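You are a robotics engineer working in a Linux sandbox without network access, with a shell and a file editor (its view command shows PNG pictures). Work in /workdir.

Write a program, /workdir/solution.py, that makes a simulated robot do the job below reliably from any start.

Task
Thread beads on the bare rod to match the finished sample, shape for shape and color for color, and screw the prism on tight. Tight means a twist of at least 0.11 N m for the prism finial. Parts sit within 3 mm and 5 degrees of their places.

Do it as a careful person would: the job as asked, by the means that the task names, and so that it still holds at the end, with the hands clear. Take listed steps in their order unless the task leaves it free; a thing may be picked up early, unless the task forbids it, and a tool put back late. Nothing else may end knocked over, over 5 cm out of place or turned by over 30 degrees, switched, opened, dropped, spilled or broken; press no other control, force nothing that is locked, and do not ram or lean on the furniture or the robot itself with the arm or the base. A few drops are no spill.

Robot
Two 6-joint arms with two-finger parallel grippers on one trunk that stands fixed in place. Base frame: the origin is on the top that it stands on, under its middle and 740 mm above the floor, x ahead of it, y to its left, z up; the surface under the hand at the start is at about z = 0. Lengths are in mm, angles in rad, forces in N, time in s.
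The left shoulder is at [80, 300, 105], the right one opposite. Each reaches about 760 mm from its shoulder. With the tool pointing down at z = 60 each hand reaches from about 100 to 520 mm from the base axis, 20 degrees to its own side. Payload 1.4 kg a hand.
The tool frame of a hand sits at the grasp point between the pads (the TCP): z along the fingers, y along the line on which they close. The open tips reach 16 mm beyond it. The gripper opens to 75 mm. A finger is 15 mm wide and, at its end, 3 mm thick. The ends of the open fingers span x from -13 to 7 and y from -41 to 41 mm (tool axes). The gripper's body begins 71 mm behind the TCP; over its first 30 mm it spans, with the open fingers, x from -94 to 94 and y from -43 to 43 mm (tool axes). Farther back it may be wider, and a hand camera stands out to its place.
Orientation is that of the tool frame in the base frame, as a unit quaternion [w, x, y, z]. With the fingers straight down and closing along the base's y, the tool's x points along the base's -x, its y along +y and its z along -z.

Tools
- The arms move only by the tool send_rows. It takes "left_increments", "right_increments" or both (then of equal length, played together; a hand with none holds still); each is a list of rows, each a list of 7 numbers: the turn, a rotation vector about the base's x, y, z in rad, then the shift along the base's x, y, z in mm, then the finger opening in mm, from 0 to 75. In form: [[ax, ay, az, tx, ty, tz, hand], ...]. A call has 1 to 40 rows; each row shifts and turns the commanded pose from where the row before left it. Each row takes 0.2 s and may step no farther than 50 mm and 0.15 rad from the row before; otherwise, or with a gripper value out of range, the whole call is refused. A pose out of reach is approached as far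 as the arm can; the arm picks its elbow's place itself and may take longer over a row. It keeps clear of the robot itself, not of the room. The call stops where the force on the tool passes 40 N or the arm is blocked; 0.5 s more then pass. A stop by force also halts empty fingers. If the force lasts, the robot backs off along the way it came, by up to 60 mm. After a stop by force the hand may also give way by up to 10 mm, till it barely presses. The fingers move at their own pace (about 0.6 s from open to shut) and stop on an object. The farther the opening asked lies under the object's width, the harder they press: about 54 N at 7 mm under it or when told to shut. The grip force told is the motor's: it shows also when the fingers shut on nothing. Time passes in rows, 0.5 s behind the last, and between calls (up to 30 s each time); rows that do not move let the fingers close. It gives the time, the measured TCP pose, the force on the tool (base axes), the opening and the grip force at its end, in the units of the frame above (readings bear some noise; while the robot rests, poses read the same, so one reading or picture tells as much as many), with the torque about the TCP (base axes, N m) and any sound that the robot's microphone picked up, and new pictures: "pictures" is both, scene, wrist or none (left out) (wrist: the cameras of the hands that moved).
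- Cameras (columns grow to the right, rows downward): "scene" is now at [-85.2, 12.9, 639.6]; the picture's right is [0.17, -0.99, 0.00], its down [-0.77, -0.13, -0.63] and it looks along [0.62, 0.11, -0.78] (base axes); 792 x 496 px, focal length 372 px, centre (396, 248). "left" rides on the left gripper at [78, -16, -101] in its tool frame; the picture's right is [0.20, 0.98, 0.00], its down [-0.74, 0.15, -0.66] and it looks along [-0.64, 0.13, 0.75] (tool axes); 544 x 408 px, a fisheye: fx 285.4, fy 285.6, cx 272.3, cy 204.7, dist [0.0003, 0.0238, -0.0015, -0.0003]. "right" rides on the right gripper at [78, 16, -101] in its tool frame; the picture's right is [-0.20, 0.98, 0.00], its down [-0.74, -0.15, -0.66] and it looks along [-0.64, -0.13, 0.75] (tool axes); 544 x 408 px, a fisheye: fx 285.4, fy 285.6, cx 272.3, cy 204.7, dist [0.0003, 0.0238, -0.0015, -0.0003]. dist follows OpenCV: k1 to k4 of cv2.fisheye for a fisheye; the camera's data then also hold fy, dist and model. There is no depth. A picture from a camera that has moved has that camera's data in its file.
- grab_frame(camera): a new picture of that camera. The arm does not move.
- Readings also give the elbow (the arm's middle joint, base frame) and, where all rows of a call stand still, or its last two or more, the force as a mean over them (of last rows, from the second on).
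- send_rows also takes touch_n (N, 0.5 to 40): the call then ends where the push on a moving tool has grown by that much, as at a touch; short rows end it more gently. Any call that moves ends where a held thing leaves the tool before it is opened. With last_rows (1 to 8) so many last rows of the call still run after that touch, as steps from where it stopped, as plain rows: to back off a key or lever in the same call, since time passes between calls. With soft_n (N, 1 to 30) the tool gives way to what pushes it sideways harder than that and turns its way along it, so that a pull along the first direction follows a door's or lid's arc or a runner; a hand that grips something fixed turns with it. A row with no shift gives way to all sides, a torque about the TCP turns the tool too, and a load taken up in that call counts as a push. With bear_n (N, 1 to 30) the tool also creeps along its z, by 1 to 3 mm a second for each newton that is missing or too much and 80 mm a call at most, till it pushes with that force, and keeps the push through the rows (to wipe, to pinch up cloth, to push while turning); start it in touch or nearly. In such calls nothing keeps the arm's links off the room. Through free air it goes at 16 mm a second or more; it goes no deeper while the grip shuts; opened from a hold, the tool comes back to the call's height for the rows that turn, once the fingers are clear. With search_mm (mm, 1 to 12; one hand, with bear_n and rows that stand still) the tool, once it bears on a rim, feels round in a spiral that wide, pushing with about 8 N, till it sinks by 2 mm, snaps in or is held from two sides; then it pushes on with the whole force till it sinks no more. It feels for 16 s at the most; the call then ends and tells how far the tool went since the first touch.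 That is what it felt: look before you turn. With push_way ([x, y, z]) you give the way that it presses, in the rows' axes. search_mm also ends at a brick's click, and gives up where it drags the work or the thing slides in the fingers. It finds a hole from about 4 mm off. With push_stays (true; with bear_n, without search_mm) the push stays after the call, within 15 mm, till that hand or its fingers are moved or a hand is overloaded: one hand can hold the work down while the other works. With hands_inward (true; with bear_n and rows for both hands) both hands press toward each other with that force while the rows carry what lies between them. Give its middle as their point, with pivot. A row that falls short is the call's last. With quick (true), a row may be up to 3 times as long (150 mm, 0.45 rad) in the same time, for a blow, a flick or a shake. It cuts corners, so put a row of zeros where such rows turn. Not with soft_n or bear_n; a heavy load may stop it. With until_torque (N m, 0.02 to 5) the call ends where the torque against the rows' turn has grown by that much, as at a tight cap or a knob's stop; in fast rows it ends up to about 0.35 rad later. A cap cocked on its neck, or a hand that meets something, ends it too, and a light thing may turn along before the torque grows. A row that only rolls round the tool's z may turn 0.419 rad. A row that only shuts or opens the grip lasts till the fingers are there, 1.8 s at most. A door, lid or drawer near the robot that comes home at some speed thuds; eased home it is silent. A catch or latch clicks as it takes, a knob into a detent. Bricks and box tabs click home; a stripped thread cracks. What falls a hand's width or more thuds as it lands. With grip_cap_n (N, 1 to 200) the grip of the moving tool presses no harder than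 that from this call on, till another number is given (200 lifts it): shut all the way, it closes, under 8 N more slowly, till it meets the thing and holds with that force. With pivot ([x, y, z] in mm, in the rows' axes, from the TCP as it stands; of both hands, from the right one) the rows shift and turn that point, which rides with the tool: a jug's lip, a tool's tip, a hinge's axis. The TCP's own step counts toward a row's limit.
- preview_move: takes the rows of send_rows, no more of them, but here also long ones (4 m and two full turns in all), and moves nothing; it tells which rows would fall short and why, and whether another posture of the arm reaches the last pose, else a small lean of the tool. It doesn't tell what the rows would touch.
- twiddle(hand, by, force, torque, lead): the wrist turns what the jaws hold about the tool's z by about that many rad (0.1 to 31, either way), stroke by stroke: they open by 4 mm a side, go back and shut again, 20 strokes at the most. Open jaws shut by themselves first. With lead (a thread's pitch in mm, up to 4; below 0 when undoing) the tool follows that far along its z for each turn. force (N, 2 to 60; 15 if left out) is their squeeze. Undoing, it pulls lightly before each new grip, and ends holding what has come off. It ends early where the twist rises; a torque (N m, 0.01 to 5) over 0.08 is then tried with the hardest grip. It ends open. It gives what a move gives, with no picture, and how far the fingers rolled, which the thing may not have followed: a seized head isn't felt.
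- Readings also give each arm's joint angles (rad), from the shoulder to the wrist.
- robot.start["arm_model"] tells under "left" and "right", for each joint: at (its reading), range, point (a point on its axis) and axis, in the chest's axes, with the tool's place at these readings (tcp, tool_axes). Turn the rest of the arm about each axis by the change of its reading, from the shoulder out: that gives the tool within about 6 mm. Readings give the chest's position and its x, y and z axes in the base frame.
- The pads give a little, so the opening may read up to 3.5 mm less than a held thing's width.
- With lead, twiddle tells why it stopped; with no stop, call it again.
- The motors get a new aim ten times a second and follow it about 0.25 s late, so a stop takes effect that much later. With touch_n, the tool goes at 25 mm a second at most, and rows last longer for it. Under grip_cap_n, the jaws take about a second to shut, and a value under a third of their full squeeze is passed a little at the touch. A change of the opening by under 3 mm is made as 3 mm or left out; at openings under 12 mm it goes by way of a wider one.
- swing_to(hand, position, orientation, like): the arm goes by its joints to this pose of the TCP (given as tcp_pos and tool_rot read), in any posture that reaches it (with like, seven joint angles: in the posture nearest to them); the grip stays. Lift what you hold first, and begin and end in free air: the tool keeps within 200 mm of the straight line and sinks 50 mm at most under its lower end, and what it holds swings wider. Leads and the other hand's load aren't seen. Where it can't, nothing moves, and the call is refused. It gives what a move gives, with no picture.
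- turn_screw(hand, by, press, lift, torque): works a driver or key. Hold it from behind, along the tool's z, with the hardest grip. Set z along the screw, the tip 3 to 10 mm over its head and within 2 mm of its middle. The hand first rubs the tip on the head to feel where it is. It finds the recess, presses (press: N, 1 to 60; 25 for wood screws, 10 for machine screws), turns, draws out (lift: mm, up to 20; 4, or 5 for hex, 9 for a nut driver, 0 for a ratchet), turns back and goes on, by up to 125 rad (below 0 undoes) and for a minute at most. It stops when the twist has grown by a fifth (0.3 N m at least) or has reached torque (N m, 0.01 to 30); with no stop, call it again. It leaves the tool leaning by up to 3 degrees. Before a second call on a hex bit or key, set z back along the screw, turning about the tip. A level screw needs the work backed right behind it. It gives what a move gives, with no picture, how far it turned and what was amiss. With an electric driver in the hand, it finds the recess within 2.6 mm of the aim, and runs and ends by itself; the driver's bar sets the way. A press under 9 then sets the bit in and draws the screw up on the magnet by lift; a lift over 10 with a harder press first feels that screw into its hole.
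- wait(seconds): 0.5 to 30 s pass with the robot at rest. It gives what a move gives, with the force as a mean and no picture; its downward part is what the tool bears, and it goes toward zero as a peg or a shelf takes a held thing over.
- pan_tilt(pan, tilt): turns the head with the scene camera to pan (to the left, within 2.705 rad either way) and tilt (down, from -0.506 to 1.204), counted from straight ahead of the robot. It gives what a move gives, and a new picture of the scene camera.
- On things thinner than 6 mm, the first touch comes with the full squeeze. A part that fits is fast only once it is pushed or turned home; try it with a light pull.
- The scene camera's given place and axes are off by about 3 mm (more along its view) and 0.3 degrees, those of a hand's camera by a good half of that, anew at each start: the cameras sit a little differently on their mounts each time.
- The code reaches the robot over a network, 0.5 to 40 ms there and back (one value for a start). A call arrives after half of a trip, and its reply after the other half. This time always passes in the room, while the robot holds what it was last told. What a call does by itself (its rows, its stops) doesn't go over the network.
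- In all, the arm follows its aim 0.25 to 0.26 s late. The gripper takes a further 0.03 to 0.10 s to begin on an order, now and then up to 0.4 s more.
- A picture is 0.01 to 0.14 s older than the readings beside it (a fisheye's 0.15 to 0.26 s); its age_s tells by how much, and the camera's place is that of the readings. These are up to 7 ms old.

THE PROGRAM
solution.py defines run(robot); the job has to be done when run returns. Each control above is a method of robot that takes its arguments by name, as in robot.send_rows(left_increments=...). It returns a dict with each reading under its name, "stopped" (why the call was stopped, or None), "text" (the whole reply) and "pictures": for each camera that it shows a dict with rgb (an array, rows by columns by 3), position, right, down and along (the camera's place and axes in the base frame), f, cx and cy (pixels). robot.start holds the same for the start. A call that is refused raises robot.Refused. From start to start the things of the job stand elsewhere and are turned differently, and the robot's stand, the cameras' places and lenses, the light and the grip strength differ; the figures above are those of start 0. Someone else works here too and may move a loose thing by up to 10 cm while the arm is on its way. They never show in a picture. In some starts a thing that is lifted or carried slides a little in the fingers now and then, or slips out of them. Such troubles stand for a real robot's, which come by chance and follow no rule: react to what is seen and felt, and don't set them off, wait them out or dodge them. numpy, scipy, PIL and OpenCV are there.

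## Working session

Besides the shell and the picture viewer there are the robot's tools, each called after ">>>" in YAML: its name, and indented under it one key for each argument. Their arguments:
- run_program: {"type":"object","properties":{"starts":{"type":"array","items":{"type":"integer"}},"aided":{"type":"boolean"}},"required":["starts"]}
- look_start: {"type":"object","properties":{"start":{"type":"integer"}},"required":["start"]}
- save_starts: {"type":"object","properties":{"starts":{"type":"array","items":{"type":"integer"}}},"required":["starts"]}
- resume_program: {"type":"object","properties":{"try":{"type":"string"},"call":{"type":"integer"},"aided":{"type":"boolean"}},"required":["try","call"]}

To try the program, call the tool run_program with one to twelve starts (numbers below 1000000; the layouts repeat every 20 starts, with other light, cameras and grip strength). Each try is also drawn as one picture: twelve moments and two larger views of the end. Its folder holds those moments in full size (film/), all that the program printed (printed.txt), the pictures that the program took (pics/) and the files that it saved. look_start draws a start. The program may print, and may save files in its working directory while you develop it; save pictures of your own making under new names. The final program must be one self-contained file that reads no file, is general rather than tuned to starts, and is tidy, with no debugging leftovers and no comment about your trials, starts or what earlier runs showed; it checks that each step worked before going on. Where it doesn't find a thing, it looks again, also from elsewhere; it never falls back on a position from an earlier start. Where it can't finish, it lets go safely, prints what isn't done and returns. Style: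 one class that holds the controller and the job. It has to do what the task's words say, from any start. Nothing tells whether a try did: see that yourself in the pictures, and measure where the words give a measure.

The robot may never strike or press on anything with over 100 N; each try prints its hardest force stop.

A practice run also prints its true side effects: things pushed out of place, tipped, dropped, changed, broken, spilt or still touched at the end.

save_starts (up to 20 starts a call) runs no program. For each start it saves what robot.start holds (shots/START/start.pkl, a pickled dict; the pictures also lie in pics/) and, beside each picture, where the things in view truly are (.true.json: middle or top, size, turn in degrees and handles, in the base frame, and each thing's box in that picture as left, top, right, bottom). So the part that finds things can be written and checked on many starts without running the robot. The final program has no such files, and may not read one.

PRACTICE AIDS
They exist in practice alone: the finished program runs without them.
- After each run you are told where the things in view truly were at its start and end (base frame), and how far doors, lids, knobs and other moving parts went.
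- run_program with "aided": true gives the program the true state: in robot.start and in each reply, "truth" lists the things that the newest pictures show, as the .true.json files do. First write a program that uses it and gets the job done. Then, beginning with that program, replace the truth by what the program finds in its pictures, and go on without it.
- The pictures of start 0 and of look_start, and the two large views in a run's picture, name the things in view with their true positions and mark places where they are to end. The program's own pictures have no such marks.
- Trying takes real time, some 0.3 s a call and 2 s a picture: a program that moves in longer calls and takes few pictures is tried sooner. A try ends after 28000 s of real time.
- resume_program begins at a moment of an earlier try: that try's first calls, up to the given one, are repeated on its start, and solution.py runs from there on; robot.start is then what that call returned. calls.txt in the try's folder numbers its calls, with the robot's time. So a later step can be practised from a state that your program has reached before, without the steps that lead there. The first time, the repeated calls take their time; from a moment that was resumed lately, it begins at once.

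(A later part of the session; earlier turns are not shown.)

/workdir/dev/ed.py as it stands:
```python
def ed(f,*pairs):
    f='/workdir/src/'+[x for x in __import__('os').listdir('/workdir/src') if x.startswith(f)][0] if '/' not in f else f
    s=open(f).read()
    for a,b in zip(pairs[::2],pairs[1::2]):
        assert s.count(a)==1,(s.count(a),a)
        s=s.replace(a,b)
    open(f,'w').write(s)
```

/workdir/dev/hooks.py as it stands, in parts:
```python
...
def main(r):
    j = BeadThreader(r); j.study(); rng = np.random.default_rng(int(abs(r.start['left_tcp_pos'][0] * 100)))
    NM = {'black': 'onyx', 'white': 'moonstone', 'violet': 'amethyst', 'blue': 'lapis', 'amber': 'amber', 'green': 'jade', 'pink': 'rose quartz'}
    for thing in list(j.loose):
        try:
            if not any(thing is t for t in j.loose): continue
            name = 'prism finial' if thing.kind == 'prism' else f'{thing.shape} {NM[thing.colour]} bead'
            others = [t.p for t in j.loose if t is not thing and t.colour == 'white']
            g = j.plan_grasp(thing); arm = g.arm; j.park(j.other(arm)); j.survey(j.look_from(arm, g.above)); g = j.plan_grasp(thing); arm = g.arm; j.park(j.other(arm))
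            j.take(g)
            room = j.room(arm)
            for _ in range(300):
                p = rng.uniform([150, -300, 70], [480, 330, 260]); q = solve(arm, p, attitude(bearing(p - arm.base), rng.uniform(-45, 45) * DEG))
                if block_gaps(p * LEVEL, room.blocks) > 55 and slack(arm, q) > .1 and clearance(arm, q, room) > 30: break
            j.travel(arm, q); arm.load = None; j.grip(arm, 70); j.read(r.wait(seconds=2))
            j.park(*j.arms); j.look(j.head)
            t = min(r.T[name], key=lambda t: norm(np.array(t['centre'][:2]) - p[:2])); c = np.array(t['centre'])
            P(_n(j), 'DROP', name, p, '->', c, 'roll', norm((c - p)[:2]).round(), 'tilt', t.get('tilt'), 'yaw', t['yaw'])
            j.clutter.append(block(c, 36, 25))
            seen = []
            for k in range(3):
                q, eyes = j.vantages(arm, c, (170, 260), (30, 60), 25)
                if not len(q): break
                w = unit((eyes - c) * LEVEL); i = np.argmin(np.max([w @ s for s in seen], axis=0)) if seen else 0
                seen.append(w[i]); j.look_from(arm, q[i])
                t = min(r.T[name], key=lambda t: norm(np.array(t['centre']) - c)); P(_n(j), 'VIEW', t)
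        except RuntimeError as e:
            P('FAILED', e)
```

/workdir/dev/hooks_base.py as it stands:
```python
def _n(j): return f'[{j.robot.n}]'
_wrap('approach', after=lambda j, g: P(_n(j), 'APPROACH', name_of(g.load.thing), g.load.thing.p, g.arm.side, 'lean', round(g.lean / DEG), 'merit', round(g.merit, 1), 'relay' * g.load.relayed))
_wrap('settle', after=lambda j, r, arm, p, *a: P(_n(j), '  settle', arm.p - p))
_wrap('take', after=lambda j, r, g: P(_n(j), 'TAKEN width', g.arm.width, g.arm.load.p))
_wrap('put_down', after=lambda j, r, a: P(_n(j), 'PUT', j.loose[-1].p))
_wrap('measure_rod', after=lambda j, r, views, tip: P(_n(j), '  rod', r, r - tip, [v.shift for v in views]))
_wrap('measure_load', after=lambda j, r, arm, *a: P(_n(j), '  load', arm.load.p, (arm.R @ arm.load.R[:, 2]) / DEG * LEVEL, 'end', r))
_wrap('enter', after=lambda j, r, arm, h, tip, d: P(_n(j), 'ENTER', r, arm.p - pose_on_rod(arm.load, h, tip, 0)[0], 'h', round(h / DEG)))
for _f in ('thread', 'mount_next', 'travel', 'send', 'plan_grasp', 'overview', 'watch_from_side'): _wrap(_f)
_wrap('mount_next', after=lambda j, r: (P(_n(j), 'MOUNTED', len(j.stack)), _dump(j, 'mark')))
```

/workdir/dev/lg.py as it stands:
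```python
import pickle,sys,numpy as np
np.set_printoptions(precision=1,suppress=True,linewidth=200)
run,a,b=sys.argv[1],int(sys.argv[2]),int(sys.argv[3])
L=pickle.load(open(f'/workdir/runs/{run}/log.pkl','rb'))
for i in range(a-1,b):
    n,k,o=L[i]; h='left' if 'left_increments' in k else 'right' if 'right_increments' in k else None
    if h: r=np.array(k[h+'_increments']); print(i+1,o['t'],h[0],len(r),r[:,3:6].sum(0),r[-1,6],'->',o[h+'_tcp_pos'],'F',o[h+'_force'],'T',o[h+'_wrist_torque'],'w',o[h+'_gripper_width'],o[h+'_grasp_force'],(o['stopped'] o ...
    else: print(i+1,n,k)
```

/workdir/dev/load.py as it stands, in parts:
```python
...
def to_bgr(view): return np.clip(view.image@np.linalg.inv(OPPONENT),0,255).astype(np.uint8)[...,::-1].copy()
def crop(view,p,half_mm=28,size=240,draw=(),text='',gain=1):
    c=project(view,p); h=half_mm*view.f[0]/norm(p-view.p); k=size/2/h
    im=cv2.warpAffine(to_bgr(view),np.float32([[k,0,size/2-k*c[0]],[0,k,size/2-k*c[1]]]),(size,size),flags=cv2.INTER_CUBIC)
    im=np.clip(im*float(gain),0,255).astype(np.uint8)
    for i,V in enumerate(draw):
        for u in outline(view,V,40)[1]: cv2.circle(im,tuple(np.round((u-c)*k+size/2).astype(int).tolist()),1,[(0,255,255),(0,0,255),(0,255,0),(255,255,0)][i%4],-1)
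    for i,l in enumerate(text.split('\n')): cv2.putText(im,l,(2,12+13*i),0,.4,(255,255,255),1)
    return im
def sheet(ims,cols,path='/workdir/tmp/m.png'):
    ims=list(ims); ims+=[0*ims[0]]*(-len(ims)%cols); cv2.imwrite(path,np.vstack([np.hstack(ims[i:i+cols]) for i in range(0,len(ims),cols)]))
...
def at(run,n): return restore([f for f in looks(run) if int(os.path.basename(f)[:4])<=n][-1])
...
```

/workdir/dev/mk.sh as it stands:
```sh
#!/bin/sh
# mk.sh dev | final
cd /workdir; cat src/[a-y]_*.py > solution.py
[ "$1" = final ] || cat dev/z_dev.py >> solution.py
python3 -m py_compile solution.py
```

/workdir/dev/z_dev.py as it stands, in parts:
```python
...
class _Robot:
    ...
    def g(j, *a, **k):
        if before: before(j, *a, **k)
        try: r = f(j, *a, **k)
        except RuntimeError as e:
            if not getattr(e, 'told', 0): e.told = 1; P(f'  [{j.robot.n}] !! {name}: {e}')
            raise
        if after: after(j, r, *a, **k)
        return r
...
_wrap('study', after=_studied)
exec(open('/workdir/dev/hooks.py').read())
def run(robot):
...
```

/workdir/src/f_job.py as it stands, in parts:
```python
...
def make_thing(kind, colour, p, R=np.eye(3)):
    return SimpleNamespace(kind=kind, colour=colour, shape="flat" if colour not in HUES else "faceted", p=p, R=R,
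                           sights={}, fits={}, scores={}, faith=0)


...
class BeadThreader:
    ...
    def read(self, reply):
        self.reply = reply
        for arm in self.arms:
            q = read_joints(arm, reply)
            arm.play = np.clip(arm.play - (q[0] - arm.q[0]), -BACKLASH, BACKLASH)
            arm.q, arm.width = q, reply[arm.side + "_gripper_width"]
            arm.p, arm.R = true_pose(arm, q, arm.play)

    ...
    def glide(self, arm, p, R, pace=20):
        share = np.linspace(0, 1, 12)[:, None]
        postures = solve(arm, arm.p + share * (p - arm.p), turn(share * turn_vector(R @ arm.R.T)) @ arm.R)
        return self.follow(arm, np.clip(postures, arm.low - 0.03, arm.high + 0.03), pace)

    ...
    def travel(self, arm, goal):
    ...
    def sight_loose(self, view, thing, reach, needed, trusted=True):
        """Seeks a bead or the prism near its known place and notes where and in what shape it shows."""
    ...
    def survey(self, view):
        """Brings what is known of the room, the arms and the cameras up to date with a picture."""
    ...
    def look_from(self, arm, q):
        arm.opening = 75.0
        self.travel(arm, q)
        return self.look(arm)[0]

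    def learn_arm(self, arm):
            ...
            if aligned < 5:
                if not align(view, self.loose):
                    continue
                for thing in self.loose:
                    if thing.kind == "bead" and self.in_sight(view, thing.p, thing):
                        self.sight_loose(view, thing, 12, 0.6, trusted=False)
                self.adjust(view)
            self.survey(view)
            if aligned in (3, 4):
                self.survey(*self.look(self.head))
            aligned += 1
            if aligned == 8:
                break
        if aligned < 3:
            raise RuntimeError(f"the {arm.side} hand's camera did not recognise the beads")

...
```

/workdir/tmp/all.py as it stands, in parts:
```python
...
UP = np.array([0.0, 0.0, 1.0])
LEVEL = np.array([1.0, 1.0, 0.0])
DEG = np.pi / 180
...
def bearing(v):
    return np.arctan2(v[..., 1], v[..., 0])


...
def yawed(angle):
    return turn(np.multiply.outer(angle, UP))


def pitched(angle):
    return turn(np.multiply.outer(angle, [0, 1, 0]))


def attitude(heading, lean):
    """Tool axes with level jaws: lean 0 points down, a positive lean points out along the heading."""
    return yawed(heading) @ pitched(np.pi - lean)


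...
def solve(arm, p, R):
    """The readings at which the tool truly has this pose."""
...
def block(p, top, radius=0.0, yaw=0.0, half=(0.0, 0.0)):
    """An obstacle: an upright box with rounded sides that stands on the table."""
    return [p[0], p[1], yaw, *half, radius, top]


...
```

View /workdir/tmp/m.png

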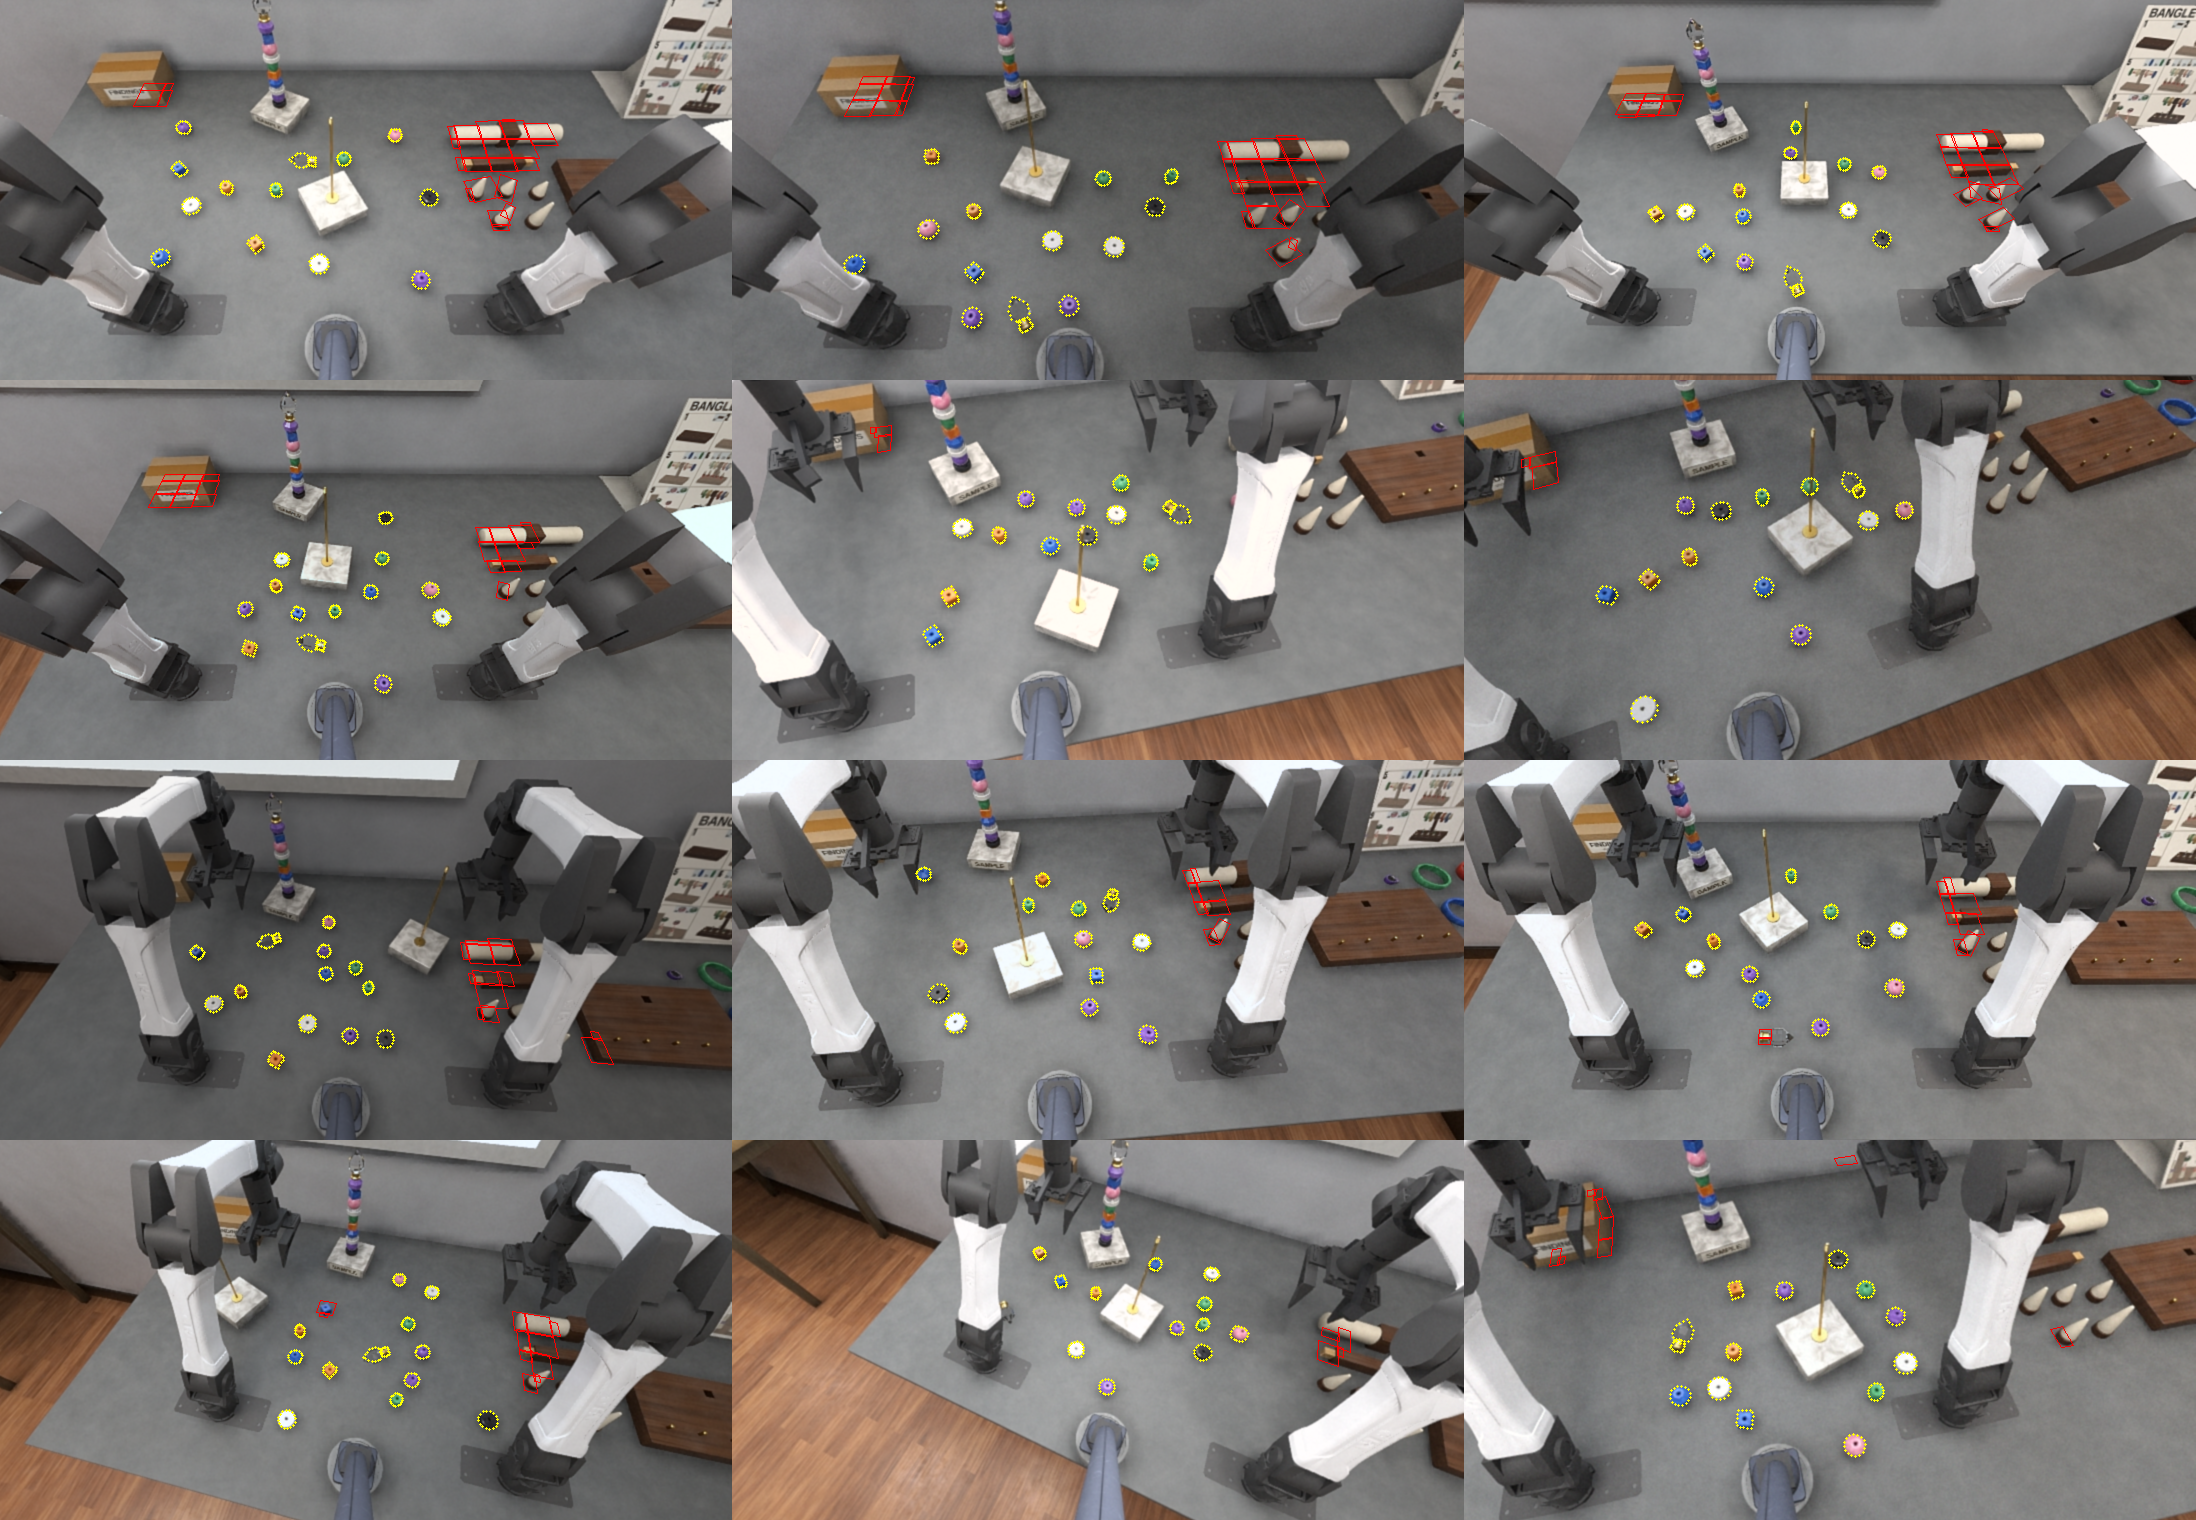

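```bash
cd /workdir && python3 - <<'E'
exec(open('dev/ed.py').read())
ed('f_','if aligned in (3, 4):','if aligned in (3, 5):')
ed('/workdir/dev/hooks.py',"""j.clutter.append(block(c, 36, 25))
""","""th = make_thing('bead', thing.colour, c * 1.0); th.faith = 2; th.scores = thing.scores; th.shape = thing.shape
            if thing.kind == 'prism': th.kind = 'prism'; th.R = yawed(t['yaw'] * DEG) @ pitched(np.pi / 2)
            j.loose.append(th); th.dropped = 1
""","(30, 60), 25)","(30, 60), 25, th)","j.survey(j.look_from(arm, g.above));","j.sight_loose(j.look_from(arm, g.above), thing, 14, .5);",
"""q = solve(arm, p, attitude(bearing(p - arm.base), rng.uniform(-45, 45) * DEG))
""","""R = attitude(bearing(p - arm.base), rng.uniform(-45, 45) * DEG)
                if thing.shape == 'flat' and thing.kind == 'bead': p[2] = 70; R = attitude(bearing(p - arm.base), g.lean - np.pi / 2)
                q = solve(arm, p, R)
""","j.travel(arm, q); arm.load = None;","""j.travel(arm, q)
            if p[2] == 70: j.glide(arm, p * LEVEL + 19 * UP - R @ arm.load.p, R, 8)
            arm.load = None;""","[150, -300, 70], [480, 330, 260]","[150, -250, 50], [450, 300, 150]")
E
sh dev/mk.sh dev
```

```text
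(no output)
```

>>> run_program:
  starts: [24,26,28,35]
  aided: true

```text
start 24: the program ran to its end; ended at 705 s after 392 calls; force stops 1, the hardest at 57 N; side effects: stone bead tipped; stone bead was pushed out of place; picture: runs/019_start24/film.png
truly, at the start (base frame, mm): marble foot middle [290.0, -175.0, 132.0], turned 107.0 degrees; flat onyx bead middle [410.0, -40.0, 7.0], turned 56.0 degrees; round amethyst bead middle [439.0, 22.0, 14.0], turned 81.0 degrees; flat moonstone bead middle [293.0, -295.0, 7.0], turned -119.0 degrees; faceted lapis bead middle [222.0, -68.0, 13.0], turned -173.0 degrees; cube amber bead middle [304.0, 114.0, 11.0], turned 74.0 degrees; barrel jade bead middle [409.0, -123.0, 13.0], turned -3.0 degrees; flat moonstone bead middle [92.0, 158.0, 7.0], turned 125.0 degrees; round rose quartz bead middle [287.0, -366.0, 14.0], turned 112.0 degrees; cube lapis bead middle [298.0, 186.0, 11.0], turned -75.0 degrees; faceted amethyst bead middle [119.0, -97.0, 13.0], turned 128.0 degrees; prism finial middle [382.0, -298.0, 17.0], turned -167.0 degrees; round jade bead middle [404.0, -218.0, 14.0], turned -154.0 degrees; medium ring cone middle [312.0, -505.0, 34.0], turned -90.0 degrees; supply carton middle [657.0, 340.0, 40.0], turned -86.0 degrees; barrel amber bead middle [323.0, 39.0, 13.0], turned -53.0 degrees
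truly, at the end (base frame, mm): 
The sample, from the bottom: the flat black bead, the round violet bead, the flat white bead, the faceted blue bead, the cube amber bead, the barrel green bead, the flat white bead, the round pink bead, the cube blue bead, the faceted violet bead

start 26: the program ran to its end; ended at 732 s after 380 calls; force stops 0; side effects: stone bead tipped; stone bead tipped; stone bead on the floor; stone bead was pushed out of place; stone bead was pushed out of place; picture: runs/019_start26/film.png
truly, at the start (base frame, mm): marble foot middle [267.0, 48.0, 132.0], turned -73.0 degrees; flat onyx bead middle [221.0, 223.0, 7.0], turned -78.0 degrees; round amethyst bead middle [166.0, -66.0, 14.0], turned -88.0 degrees; flat moonstone bead middle [310.0, -194.0, 7.0], turned -38.0 degrees; faceted lapis bead middle [539.0, 293.0, 13.0], turned -50.0 degrees; cube amber bead middle [500.0, 10.0, 11.0], turned -179.0 degrees; barrel jade bead middle [422.0, 44.0, 13.0], turned -103.0 degrees; flat moonstone bead middle [159.0, 184.0, 7.0], turned 8.0 degrees; round rose quartz bead middle [324.0, -70.0, 14.0], turned 155.0 degrees; cube lapis bead middle [234.0, -87.0, 11.0], turned -43.0 degrees; faceted amethyst bead middle [107.0, -165.0, 13.0], turned -80.0 degrees; prism finial middle [415.0, -138.0, 17.0], turned -24.0 degrees; medium ring cone middle [312.0, -355.0, 34.0], turned -90.0 degrees; square post middle [392.0, -420.0, 14.0], turned 4.0 degrees; barrel amber bead middle [323.0, 189.0, 13.0], turned -53.0 degrees; short ring cone middle [317.0, -422.0, 26.0], turned -90.0 degrees
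truly, at the end (base frame, mm): 
The sample, from the bottom: the flat black bead, the round violet bead, the flat white bead, the faceted blue bead, the cube amber bead, the barrel green bead, the flat white bead, the round pink bead, the cube blue bead, the faceted violet bead

start 28: the program ran to its end; ended at 663 s after 363 calls; force stops 0; side effects: stone bead tipped; stone bead was pushed out of place; stone bead was pushed out of place; picture: runs/019_start28/film.png
truly, at the start (base frame, mm): marble foot middle [373.0, 61.0, 132.0], turned 127.0 degrees; flat onyx bead middle [332.0, -142.0, 7.0], turned 48.0 degrees; round amethyst bead middle [242.0, 104.0, 14.0], turned -98.0 degrees; flat moonstone bead middle [357.0, -217.0, 7.0], turned 103.0 degrees; faceted lapis bead middle [187.0, 78.0, 13.0], turned 171.0 degrees; cube amber bead middle [357.0, 350.0, 11.0], turned 12.0 degrees; barrel jade bead middle [517.0, 24.0, 13.0], turned -49.0 degrees; flat moonstone bead middle [261.0, 221.0, 7.0], turned 101.0 degrees; round rose quartz bead middle [212.0, -186.0, 14.0], turned -148.0 degrees; cube lapis bead middle [400.0, 269.0, 11.0], turned 19.0 degrees; faceted amethyst bead middle [130.0, -35.0, 13.0], turned -125.0 degrees; prism finial middle [111.0, 45.0, 17.0], turned 89.0 degrees; medium ring cone middle [312.0, -355.0, 34.0], turned -90.0 degrees; finished sample middle [526.0, 240.0, 158.0], turned -61.0 degrees; square post middle [392.0, -420.0, 14.0], turned 4.0 degrees; barrel amber bead middle [323.0, 189.0, 13.0], turned -53.0 degrees
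truly, at the end (base frame, mm): marble foot middle [374.0, 62.0, 132.0], turned 127.0 degrees; flat onyx bead middle [339.0, -25.0, 7.0], turned 41.0 degrees; round amethyst bead middle [171.0, 215.0, 14.0], turned 129.0 degrees; flat moonstone bead middle [199.0, 121.0, 7.0], turned 131.0 degrees; faceted lapis bead middle [168.0, 101.0, 15.0], turned -158.0 degrees; cube amber bead middle [179.0, -71.0, 11.0], turned 18.0 degrees; barrel jade bead middle [213.0, 45.0, 12.0], turned 22.0 degrees; round rose quartz bead middle [269.0, -136.0, 14.0], turned -147.0 degrees; faceted amethyst bead middle [235.0, -217.0, 15.0], turned -7.0 degrees; prism finial middle [245.0, 237.0, 16.0], turned -108.0 degrees; round jade bead middle [163.0, -18.0, 14.0], turned -121.0 degrees; medium ring cone middle [312.0, -355.0, 34.0], turned -90.0 degrees; medium ring cone middle [242.0, -390.0, 34.0], turned -90.0 degrees; short ring cone middle [317.0, -422.0, 26.0], turned -90.0 degrees; tall ring cone middle [242.0, -460.0, 42.0], turned -90.0 degrees; square post middle [392.0, -420.0, 14.0], turned 4.0 degrees
The sample, from the bottom: the flat black bead, the round violet bead, the flat white bead, the faceted blue bead, the cube amber bead, the barrel green bead, the flat white bead, the round pink bead, the cube blue bead, the faceted violet bead

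start 35: the program ran to its end; ended at 753 s after 385 calls; force stops 0; side effects: stone bead tipped; stone bead on the floor; stone bead was pushed out of place; stone bead was pushed out of place; picture: runs/019_start35/film.png
truly, at the start (base frame, mm): marble foot middle [332.0, 10.0, 132.0], turned -90.0 degrees; flat onyx bead middle [291.0, -91.0, 7.0], turned -110.0 degrees; round amethyst bead middle [426.0, 256.0, 14.0], turned 152.0 degrees; flat moonstone bead middle [314.0, -186.0, 7.0], turned 91.0 degrees; faceted lapis bead middle [267.0, 143.0, 13.0], turned -61.0 degrees; cube amber bead middle [224.0, -100.0, 11.0], turned 139.0 degrees; barrel jade bead middle [521.0, -157.0, 13.0], turned -96.0 degrees; flat moonstone bead middle [458.0, 111.0, 7.0], turned 43.0 degrees; round rose quartz bead middle [131.0, -85.0, 14.0], turned -21.0 degrees; cube lapis bead middle [269.0, 279.0, 11.0], turned -121.0 degrees; faceted amethyst bead middle [484.0, -17.0, 13.0], turned 87.0 degrees; prism finial middle [158.0, 92.0, 17.0], turned -17.0 degrees; medium ring cone middle [312.0, -405.0, 34.0], turned -90.0 degrees; barrel amber bead middle [323.0, 139.0, 13.0], turned -53.0 degrees; square post middle [392.0, -470.0, 14.0], turned 4.0 degrees; round jade bead middle [404.0, -118.0, 14.0], turned -154.0 degrees
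truly, at the end (base frame, mm): 
The sample, from the bottom: the flat black bead, the round violet bead, the flat white bead, the faceted blue bead, the cube amber bead, the barrel green bead, the flat white bead, the round pink bead, the cube blue bead, the faceted violet bead
```

```bash
cd /workdir; for s in 24 26 28 35; do echo == $s; grep 'DROP\|!!\|stopped\|reach\|calls' runs/019_start$s/out.txt | sed 's/bead//; s/; the commanded.*//' | cut -c1-180; done; python3 - <<'E'
import pickle
for s in (24,26,35):
    L=pickle.load(open(f'runs/019_start{s}/log.pkl','rb'))
    print(s,[(i,len(o.get('truth') or [])) for i,(n,k,o) in enumerate(L) if n=='grab_frame'][::6])
E
```

```text
== 24
  [98] TEXT ['right hand out of reach, approached as far as the arm can: row 20 (row 20: joint 4 at its end (1 is at the shoulder); short by 15.0 mm and 0.07 rad)']
  [99] TEXT ['right hand out of reach, approached as far as the arm can: row 2 (row 2: joint 4 at its end (1 is at the shoulder); short by 9.0 mm and 0.052 rad)']
  [100] TEXT ['right hand out of reach, approached as far as the arm can: row 3 (row 3: joint 4 at its end (1 is at the shoulder); short by 12.0 mm and 0.017 rad)']
  [101] TEXT ['right hand out of reach, approached as far as the arm can: row 2 (row 2: joint 4 at its end (1 is at the shoulder); short by 8.0 mm and 0.052 rad)']
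  [101] !! travel: the right arm found no free way
  [111] TEXT ['right hand out of reach, approached as far as the arm can: row 23 (row 23: joint 4 at its end (1 is at the shoulder); short by 11.0 mm and 0.07 rad)']
  [112] TEXT ['right hand out of reach, approached as far as the arm can: row 2 (row 2: joint 4 at its end (1 is at the shoulder); short by 5.0 mm and 0.07 rad)']
  [113] TEXT ['right hand out of reach, approached as far as the arm can: row 2 (row 2: joint 4 at its end (1 is at the shoulder); short by 9.0 mm and 0.07 rad)']
  [114] TEXT ['right hand out of reach, approached as far as the arm can: row 2 (row 2: joint 4 at its end (1 is at the shoulder); short by 10.0 mm and 0.07 rad)']
  [114] !! travel: the right arm found no free way
  [125] TEXT ['right hand out of reach, approached as far as the arm can: row 14 (row 14: joint 4 at its end (1 is at the shoulder); short by 15.0 mm and 0.087 rad)']
  [126] TEXT ['right hand out of reach, approached as far as the arm can: row 2 (row 2: joint 4 at its end (1 is at the shoulder); short by 8.0 mm and 0.052 rad)']
  [127] TEXT ['right hand out of reach, approached as far as the arm can: row 2 (row 2: joint 4 at its end (1 is at the shoulder); short by 10.0 mm and 0.07 rad)']
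  [128] TEXT ['right hand out of reach, approached as far as the arm can: row 2 (row 2: joint 4 at its end (1 is at the shoulder); short by 11.0 mm and 0.07 rad)']
  [128] !! travel: the right arm found no free way
  [129] TEXT ['stops so far: 1, the hardest at 57 N', 'stopped in row 2 (right hand): the force on the tool passed its limit at 57 N (the readings are from after the stop)
[152] DROP prism finial [193.4   2.2 132.5] -> [ 382. -298.   17.] roll 355.0 tilt 90 yaw -167.0
[181] DROP barrel amber  [349.6   5.1 113.8] -> [323.  39.  13.] roll 43.0 tilt 0 yaw -53.0
[209] DROP cube amber  [235.4  17.1  81.7] -> [304. 114.  11.] roll 119.0 tilt 0 yaw 74.0
[234] DROP barrel jade  [193.9 199.5 130.7] -> [ 409. -123.   13.] roll 388.0 tilt 0 yaw -3.0
[267] DROP round jade  [ 444.2 -225.6   55.1] -> [ 404. -218.   14.] roll 41.0 tilt 0 yaw -154.0
  [274] !! travel: the right arm found no free way
[296] DROP cube lapis  [181.1 235.1 105.2] -> [298. 186.  11.] roll 127.0 tilt 0 yaw -75.0
[320] DROP faceted lapis  [177.6  16.1  89. ] -> [222. -68.  13.] roll 95.0 tilt 0 yaw -173.0
[345] DROP round amethyst  [211.9 134.8 126.6] -> [439.  22.  14.] roll 254.0 tilt 0 yaw 81.0
[370] DROP faceted amethyst  [218.6 113.   65.8] -> [119. -97.  13.] roll 232.0 tilt 0 yaw 128.0
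  [392] !! take: the fingers did not close on the round pink 
calls 392 real 430 cpu 43
== 26
  [102] TEXT ['left hand out of reach, approached as far as the arm can: row 11 (row 11: joint 4 at its end (1 is at the shoulder); short by 9.0 mm and 0.035 rad)']
  [103] TEXT ['left hand out of reach, approached as far as the arm can: row 2 (row 2: joint 4 at its end (1 is at the shoulder); short by 7.0 mm and 0.07 rad)']
  [104] TEXT ['left hand out of reach, approached as far as the arm can: row 2 (row 2: joint 4 at its end (1 is at the shoulder); short by 10.0 mm and 0.052 rad)']
  [105] TEXT ['left hand out of reach, approached as far as the arm can: row 2 (row 2: joint 4 at its end (1 is at the shoulder); short by 9.0 mm and 0.07 rad)']
  [105] !! travel: the left arm found no free way
  [117] TEXT ['right hand out of reach, approached as far as the arm can: row 29 (row 29: joint 4 at its end (1 is at the shoulder); short by 32.0 mm and 0.14 rad)']
  [118] TEXT ['right hand out of reach, approached as far as the arm can: row 2 (row 2: joint 4 at its end (1 is at the shoulder); short by 10.0 mm and 0.07 rad)']
  [119] TEXT ['right hand out of reach, approached as far as the arm can: row 2 (row 2: joint 4 at its end (1 is at the shoulder); short by 10.0 mm and 0.07 rad)']
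  [120] TEXT ['right hand out of reach, approached as far as the arm can: row 2 (row 2: joint 4 at its end (1 is at the shoulder); short by 12.0 mm and 0.07 rad)']
  [120] !! travel: the right arm found no free way
  [131] TEXT ['right hand out of reach, approached as far as the arm can: row 15 (row 15: joint 4 at its end (1 is at the shoulder); short by 21.0 mm and 0.087 rad)']
  [132] TEXT ['right hand out of reach, approached as far as the arm can: row 3 (row 3: joint 4 at its end (1 is at the shoulder); short by 22.0 mm and 0.105 rad)']
  [133] TEXT ['right hand out of reach, approached as far as the arm can: row 3 (row 3: joint 4 at its end (1 is at the shoulder); short by 16.0 mm and 0.07 rad)']
  [134] TEXT ['right hand out of reach, approached as far as the arm can: row 2 (row 2: joint 4 at its end (1 is at the shoulder); short by 6.0 mm and 0.035 rad)']
  [134] !! travel: the right arm found no free way
[155] DROP cube amber  [412.6 212.8 113. ] -> [383. 241.  11.] roll 41.0 tilt 90 yaw 7.0
[184] DROP prism finial [ 321.5 -162.3   93.9] -> [ 381. -110.   16.] roll 79.0 tilt 90 yaw 108.0
[211] DROP barrel amber  [ 248.3 -159.5  116.2] -> [ 129. -134.   12.] roll 122.0 tilt 93 yaw 37.0
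[238] DROP barrel jade  [ 244.6 -193.   114.6] -> [ 246. -102.   13.] roll 91.0 tilt 0 yaw -104.0
[266] DROP round jade  [411.6 106.4 104.1] -> [317. 167.  16.] roll 112.0 tilt 94 yaw 155.0
[292] DROP faceted lapis  [419.1  50.6  61.3] -> [331. 106.  15.] roll 104.0 tilt 51 yaw -77.0
  [301] !! plan_grasp: no hand can get at the cube blue 
[317] DROP round amethyst  [172.2 -34.7  55.3] -> [166. -66.  14.] roll 32.0 tilt 0 yaw -88.0
[342] DROP faceted amethyst  [ 276.1 -187.6   75.9] -> [ 107. -165.   13.] roll 171.0 tilt 0 yaw -80.0
[371] DROP round rose quartz  [ 248.7 -231.3  107.1] -> [324. -70.  14.] roll 178.0 tilt 0 yaw 155.0
calls 380 real 452 cpu 43
== 28
  [105] TEXT ['left hand out of reach, approached as far as the arm can: row 3 (row 3: joint 4 at its end (1 is at the shoulder); short by 19.0 mm and 0.07 rad)']
  [106] TEXT ['left hand out of reach, approached as far as the arm can: row 4 (row 4: joint 4 at its end (1 is at the shoulder); short by 26.0 mm and 0.087 rad)']
  [107] TEXT ['left hand out of reach, approached as far as the arm can: row 2 (row 2: joint 4 at its end (1 is at the shoulder); short by 15.0 mm and 0.017 rad)']
  [107] !! travel: the left arm found no free way
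  [118] TEXT ['left hand out of reach, approached as far as the arm can: row 8 (row 8: joint 4 at its end (1 is at the shoulder); short by 6.0 mm and 0.017 rad)']
  [119] TEXT ['left hand out of reach, approached as far as the arm can: row 2 (row 2: joint 4 at its end (1 is at the shoulder); short by 8.0 mm and 0.035 rad)']
  [120] TEXT ['left hand out of reach, approached as far as the arm can: row 2 (row 2: joint 4 at its end (1 is at the shoulder); short by 8.0 mm and 0.035 rad)']
  [121] TEXT ['left hand out of reach, approached as far as the arm can: row 2 (row 2: joint 4 at its end (1 is at the shoulder); short by 9.0 mm and 0.035 rad)']
  [121] !! travel: the left arm found no free way
  [136] TEXT ['left hand out of reach, approached as far as the arm can: row 13 (row 13: joint 4 at its end (1 is at the shoulder); short by 7.0 mm and 0.035 rad)']
  [137] TEXT ['left hand out of reach, approached as far as the arm can: row 2 (row 2: joint 4 at its end (1 is at the shoulder); short by 4.0 mm and 0.035 rad)']
  [138] TEXT ['left hand out of reach, approached as far as the arm can: row 2 (row 2: joint 4 at its end (1 is at the shoulder); short by 5.0 mm and 0.035 rad)']
  [139] TEXT ['left hand out of reach, approached as far as the arm can: row 2 (row 2: joint 4 at its end (1 is at the shoulder); short by 4.0 mm and 0.035 rad)']
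  [139] !! travel: the left arm found no free way
[155] DROP cube amber  [181.3 -92.1 132.8] -> [179. -71.  11.] roll 21.0 tilt 90 yaw 18.0
  [178] !! take: the fingers did not close on the barrel amber 
[197] DROP prism finial [258.4 269.4  81.3] -> [245. 237.  16.] roll 35.0 tilt 90 yaw -108.0
[225] DROP barrel jade  [244.  -13.   92.5] -> [213.  45.  12.] roll 66.0 tilt 90 yaw 30.0
[252] DROP round jade  [ 311.8 -134.   111.5] -> [163. -18.  14.] roll 189.0 tilt 0 yaw -121.0
[276] DROP cube lapis  [408.5 204.9 139.5] -> [337. 258.  11.] roll 89.0 tilt 90 yaw 2.0
[300] DROP faceted lapis  [160.7 115.4  88.9] -> [168. 101.  15.] roll 16.0 tilt 90 yaw -158.0
  [325] !! take: the fingers did not close on the round violet 
[341] DROP faceted amethyst  [ 285.  -190.3   82.3] -> [ 235. -217.   15.] roll 57.0 tilt 129 yaw -7.0
  [363] !! take: the fingers did not close on the round pink 
calls 363 real 390 cpu 43
== 35
  [98] TEXT ['left hand out of reach, approached as far as the arm can: row 18 (row 18: joint 4 at its end (1 is at the shoulder); short by 22.0 mm and 0.087 rad)']
  [99] TEXT ['left hand out of reach, approached as far as the arm can: row 2 (row 2: joint 4 at its end (1 is at the shoulder); short by 14.0 mm and 0.052 rad)']
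  [100] TEXT ['left hand out of reach, approached as far as the arm can: row 2 (row 2: joint 4 at its end (1 is at the shoulder); short by 12.0 mm and 0.07 rad)']
  [101] TEXT ['left hand out of reach, approached as far as the arm can: row 2 (row 2: joint 4 at its end (1 is at the shoulder); short by 14.0 mm and 0.07 rad)']
  [101] !! travel: the left arm found no free way
  [115] TEXT ['left hand out of reach, approached as far as the arm can: row 15 (row 15: joint 4 at its end (1 is at the shoulder); short by 13.0 mm and 0.105 rad)']
  [116] TEXT ['left hand out of reach, approached as far as the arm can: row 5 (row 5: joint 4 at its end (1 is at the shoulder); short by 6.0 mm and 0.07 rad)']
  [117] TEXT ['left hand out of reach, approached as far as the arm can: row 2 (row 2: joint 4 at its end (1 is at the shoulder); short by 4.0 mm and 0.035 rad)']
  [118] TEXT ['left hand out of reach, approached as far as the arm can: row 2 (row 2: joint 4 at its end (1 is at the shoulder); short by 4.0 mm and 0.035 rad)']
  [118] !! travel: the left arm found no free way
  [129] TEXT ['right hand out of reach, approached as far as the arm can: row 19 (row 19: joint 4 at its end (1 is at the shoulder); short by 12.0 mm and 0.087 rad)']
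  [130] TEXT ['right hand out of reach, approached as far as the arm can: row 2 (row 2: joint 4 at its end (1 is at the shoulder); short by 4.0 mm and 0.035 rad)']
  [131] TEXT ['right hand out of reach, approached as far as the arm can: row 2 (row 2: joint 4 at its end (1 is at the shoulder); short by 3.0 mm and 0.035 rad)']
  [132] TEXT ['right hand out of reach, approached as far as the arm can: row 2 (row 2: joint 4 at its end (1 is at the shoulder); short by 4.0 mm and 0.035 rad)']
  [132] !! travel: the right arm found no free way
[149] DROP cube amber  [ 211.1 -183.9   97.6] -> [162. -39.  11.] roll 153.0 tilt 90 yaw -159.0
[180] DROP barrel jade  [ 321.7 -124.5   92.1] -> [517. -64.  13.] roll 205.0 tilt 0 yaw -94.0
[204] DROP round jade  [ 401.7 -117.   103.3] -> [ 257. -176.   14.] roll 156.0 tilt 180 yaw 9.0
[232] DROP cube lapis  [281.9 265.  132.5] -> [145. 283.  11.] roll 138.0 tilt 180 yaw -143.0
[249] DROP faceted lapis  [215.9 172.5  75.3] -> [121. 139.  15.] roll 101.0 tilt 90 yaw -1.0
[278] DROP faceted amethyst  [354.5 242.8 108.5] -> [141. 204.  17.] roll 217.0 tilt 86 yaw 104.0
[293] DROP round amethyst  [408.8 198.5  54.9] -> [426. 256.  14.] roll 60.0 tilt 0 yaw 152.0
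[320] DROP round rose quartz  [440.8 134.2 148.2] -> [131. -85.  14.] roll 380.0 tilt 0 yaw -21.0
[349] DROP barrel amber  [ 387.6 -164.5  123.4] -> [323. 139.  13.] roll 310.0 tilt 0 yaw -53.0
[376] DROP prism finial [ 382.7 -122.    71.4] -> [156.  84.  16.] roll 306.0 tilt 90 yaw -103.0
calls 385 real 454 cpu 42
24 [(6, 16), (23, 16), (40, 16), (58, 16), (74, 16), (103, 0), (161, 0), (192, 0), (233, 0), (269, 0), (307, 0), (344, 0), (372, 0)]
26 [(6, 15), (23, 16), (40, 16), (58, 16), (74, 16), (109, 14), (163, 16), (196, 16), (237, 14), (268, 0), (297, 0), (325, 0), (354, 0)]
35 [(6, 16), (23, 16), (40, 16), (58, 16), (74, 15), (103, 16), (157, 16), (191, 16), (231, 14), (261, 16), (301, 0), (333, 0), (375, 0)]
```

```bash
cd /workdir && python3 dev/lg.py 019_start24 127 131; python3 dev/lg.py 019_start26 104 106;  python3 dev/lg.py 018_start27 275 276; echo; python3 dev/lg.py 018_start22 110 112;  python3 dev/lg.py 018_start22 200 202;  python3 dev/lg.py 018_start27 117 119
cat > tmp/v2.py <<'E'
exec(open('dev/load.py').read()); exec(open('dev/drops.py').read())
ims=[]
for run,n in(('018_start22',127),('018_start22',218),('018_start27',135)):
    j,(v,)=at(run,n); ims.append(to_bgr(v)[100:440,130:660])
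sheet(ims,3,'tmp/n.png')
ims=[]
for d in drops():
    for n in (d.ns+d.ns[-1:]*3)[:4]:
        j,(v,)=at(d.run,n); ims.append(crop(v,np.array(d.t['centre']),32,128,text=f"{d.run[-2:]} {n} t{d.t['tilt']}"))
sheet(ims,12)
E
cat > dev/drops.py <<'E'
def drops():
    D=[]
    for run,last in(('019_start26',240),('019_start28',400),('019_start35',270)):
        for l in open(f'/workdir/runs/{run}/out.txt'):
            if ' DROP ' in l: D.append(SimpleNamespace(run=run,ns=[int(l[1:l.index(']')])],t=None,last=last))
            if ' VIEW ' in l: D[-1].ns.append(int(l[1:l.index(']')])); D[-1].t=eval(l[l.index('{'):])
    return [d for d in D if d.t and (d.ns[0]<d.last or d.t['tilt'])]
E
python3 tmp/v2.py
```

```text
127 233.2 r 8 [-84.9 -48.8  18.9] 0.0 -> [302.5, -164.2, 47.8] F [18.6, 10.1, 22.3] T [0.05, -0.09, 0.04] w 33.0 31.6 
128 234.1 r 8 [-85.3 -47.4  19.2] 0.0 -> [302.2, -164.5, 47.4] F [18.6, 12.5, 26.2] T [0.07, -0.06, 0.02] w 33.0 31.4 
129 234.9 r 9 [  84.1 -133.4   35.7] 75.0 -> [281.5, -176.4, 49.2] F [-1.9, -1.5, 1.3] T [0.05, -0.07, 0.1] w 65.8 0.1 stopped in row 2 (right hand): the force
130 237.0 r 8 [ 104.8 -121.5   33.9] 75.0 -> [400.1, -279.6, 80.7] F [0.1, 2.1, 1.6] T [-0.32, 0.3, -0.22] w 74.8 0.1 
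131 wait {'seconds': 0.5}
104 188.5 l 12 [-56.6 104.6 -95. ] 0.0 -> [160.9, -126.6, 135.6] F [0.4, -1.9, 0.6] T [0.03, -0.02, 0.03] w 35.5 37.9 
105 189.5 l 12 [-54.9 100.4 -91.5] 0.0 -> [157.2, -124.1, 130.7] F [-0.1, -0.5, -1.0] T [0.0, -0.01, 0.0] w 35.5 38.0 
106 197.7 l 37 [  2.9 784.8 237.7] 0.0 -> [160.0, 662.7, 367.1] F [0.4, -0.7, -0.7] T [0.03, 0.0, 0.01] w 35.5 37.6 
275 554.8 l 1 [ 1.4 -1.6 -7.2] 46.841308900114555 -> [142.8, 398.3, 22.2] F [0.3, 0.6, -0.6] T [-0.01, 0.02, -0.04] w 46.6 0.1 
276 556.7 l 7 [-6.4 12.2 50.5] 46.841308900114555 -> [138.7, 409.9, 71.4] F [0.3, 0.1, -0.3] T [0.03, -0.04, 0.02] w 46.6 0.1 

110 224.7 l 1 [0. 0. 0.] 0.0 -> [263.1, 255.0, 23.4] F [0.5, 0.3, -0.6] T [-0.03, -0.01, -0.01] w 33.0 36.5 
111 227.1 l 9 [-5.3 21.5 55.7] 0.0 -> [255.6, 276.2, 74.3] F [-0.1, -0.5, 0.5] T [-0.02, 0.0, 0.02] w 33.0 36.4 
112 231.3 l 18 [ -31.1 -356.5  154.1] 0.0 -> [229.1, -69.4, 226.7] F [0.3, -0.6, 1.0] T [0.04, 0.03, -0.04] w 2.4 0.0 stopped in row 17 (left hand): the held 
200 400.1 l 1 [-0.3 -0.2  1. ] 41.18298885813439 -> [529.3, 3.7, 27.7] F [-0.9, 0.5, -0.1] T [0.01, 0.01, -0.01] w 41.0 0.1 
201 401.4 l 1 [0. 0. 0.] 0.0 -> [529.7, 4.1, 27.5] F [0.0, -0.1, 0.4] T [-0.01, 0.05, 0.0] w 23.1 37.1 
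202 403.2 l 7 [-16.2  14.6  56.1] 0.0 -> [513.0, 16.2, 76.5] F [0.5, -0.1, -0.1] T [0.0, -0.02, -0.02] w 3.7 0.1 stopped in row 7 (left hand): the held t
117 228.4 l 1 [-0.9  0.3  0.2] 52.030502378861335 -> [275.8, -181.1, 35.2] F [0.3, -1.1, 0.0] T [-0.01, -0.02, 0.01] w 52.2 0.1 
118 230.4 l 1 [0. 0. 0.] 0.0 -> [275.7, -181.4, 34.4] F [-0.4, -0.1, 0.5] T [-0.06, 0.0, -0.02] w 33.3 33.2 
119 232.1 l 7 [-15.1  12.4  56.5] 0.0 -> [262.4, -169.6, 75.9] F [0.0, -0.3, -0.4] T [0.03, 0.02, -0.02] w 7.0 0.1 stopped in row 6 (left hand): the held t
```

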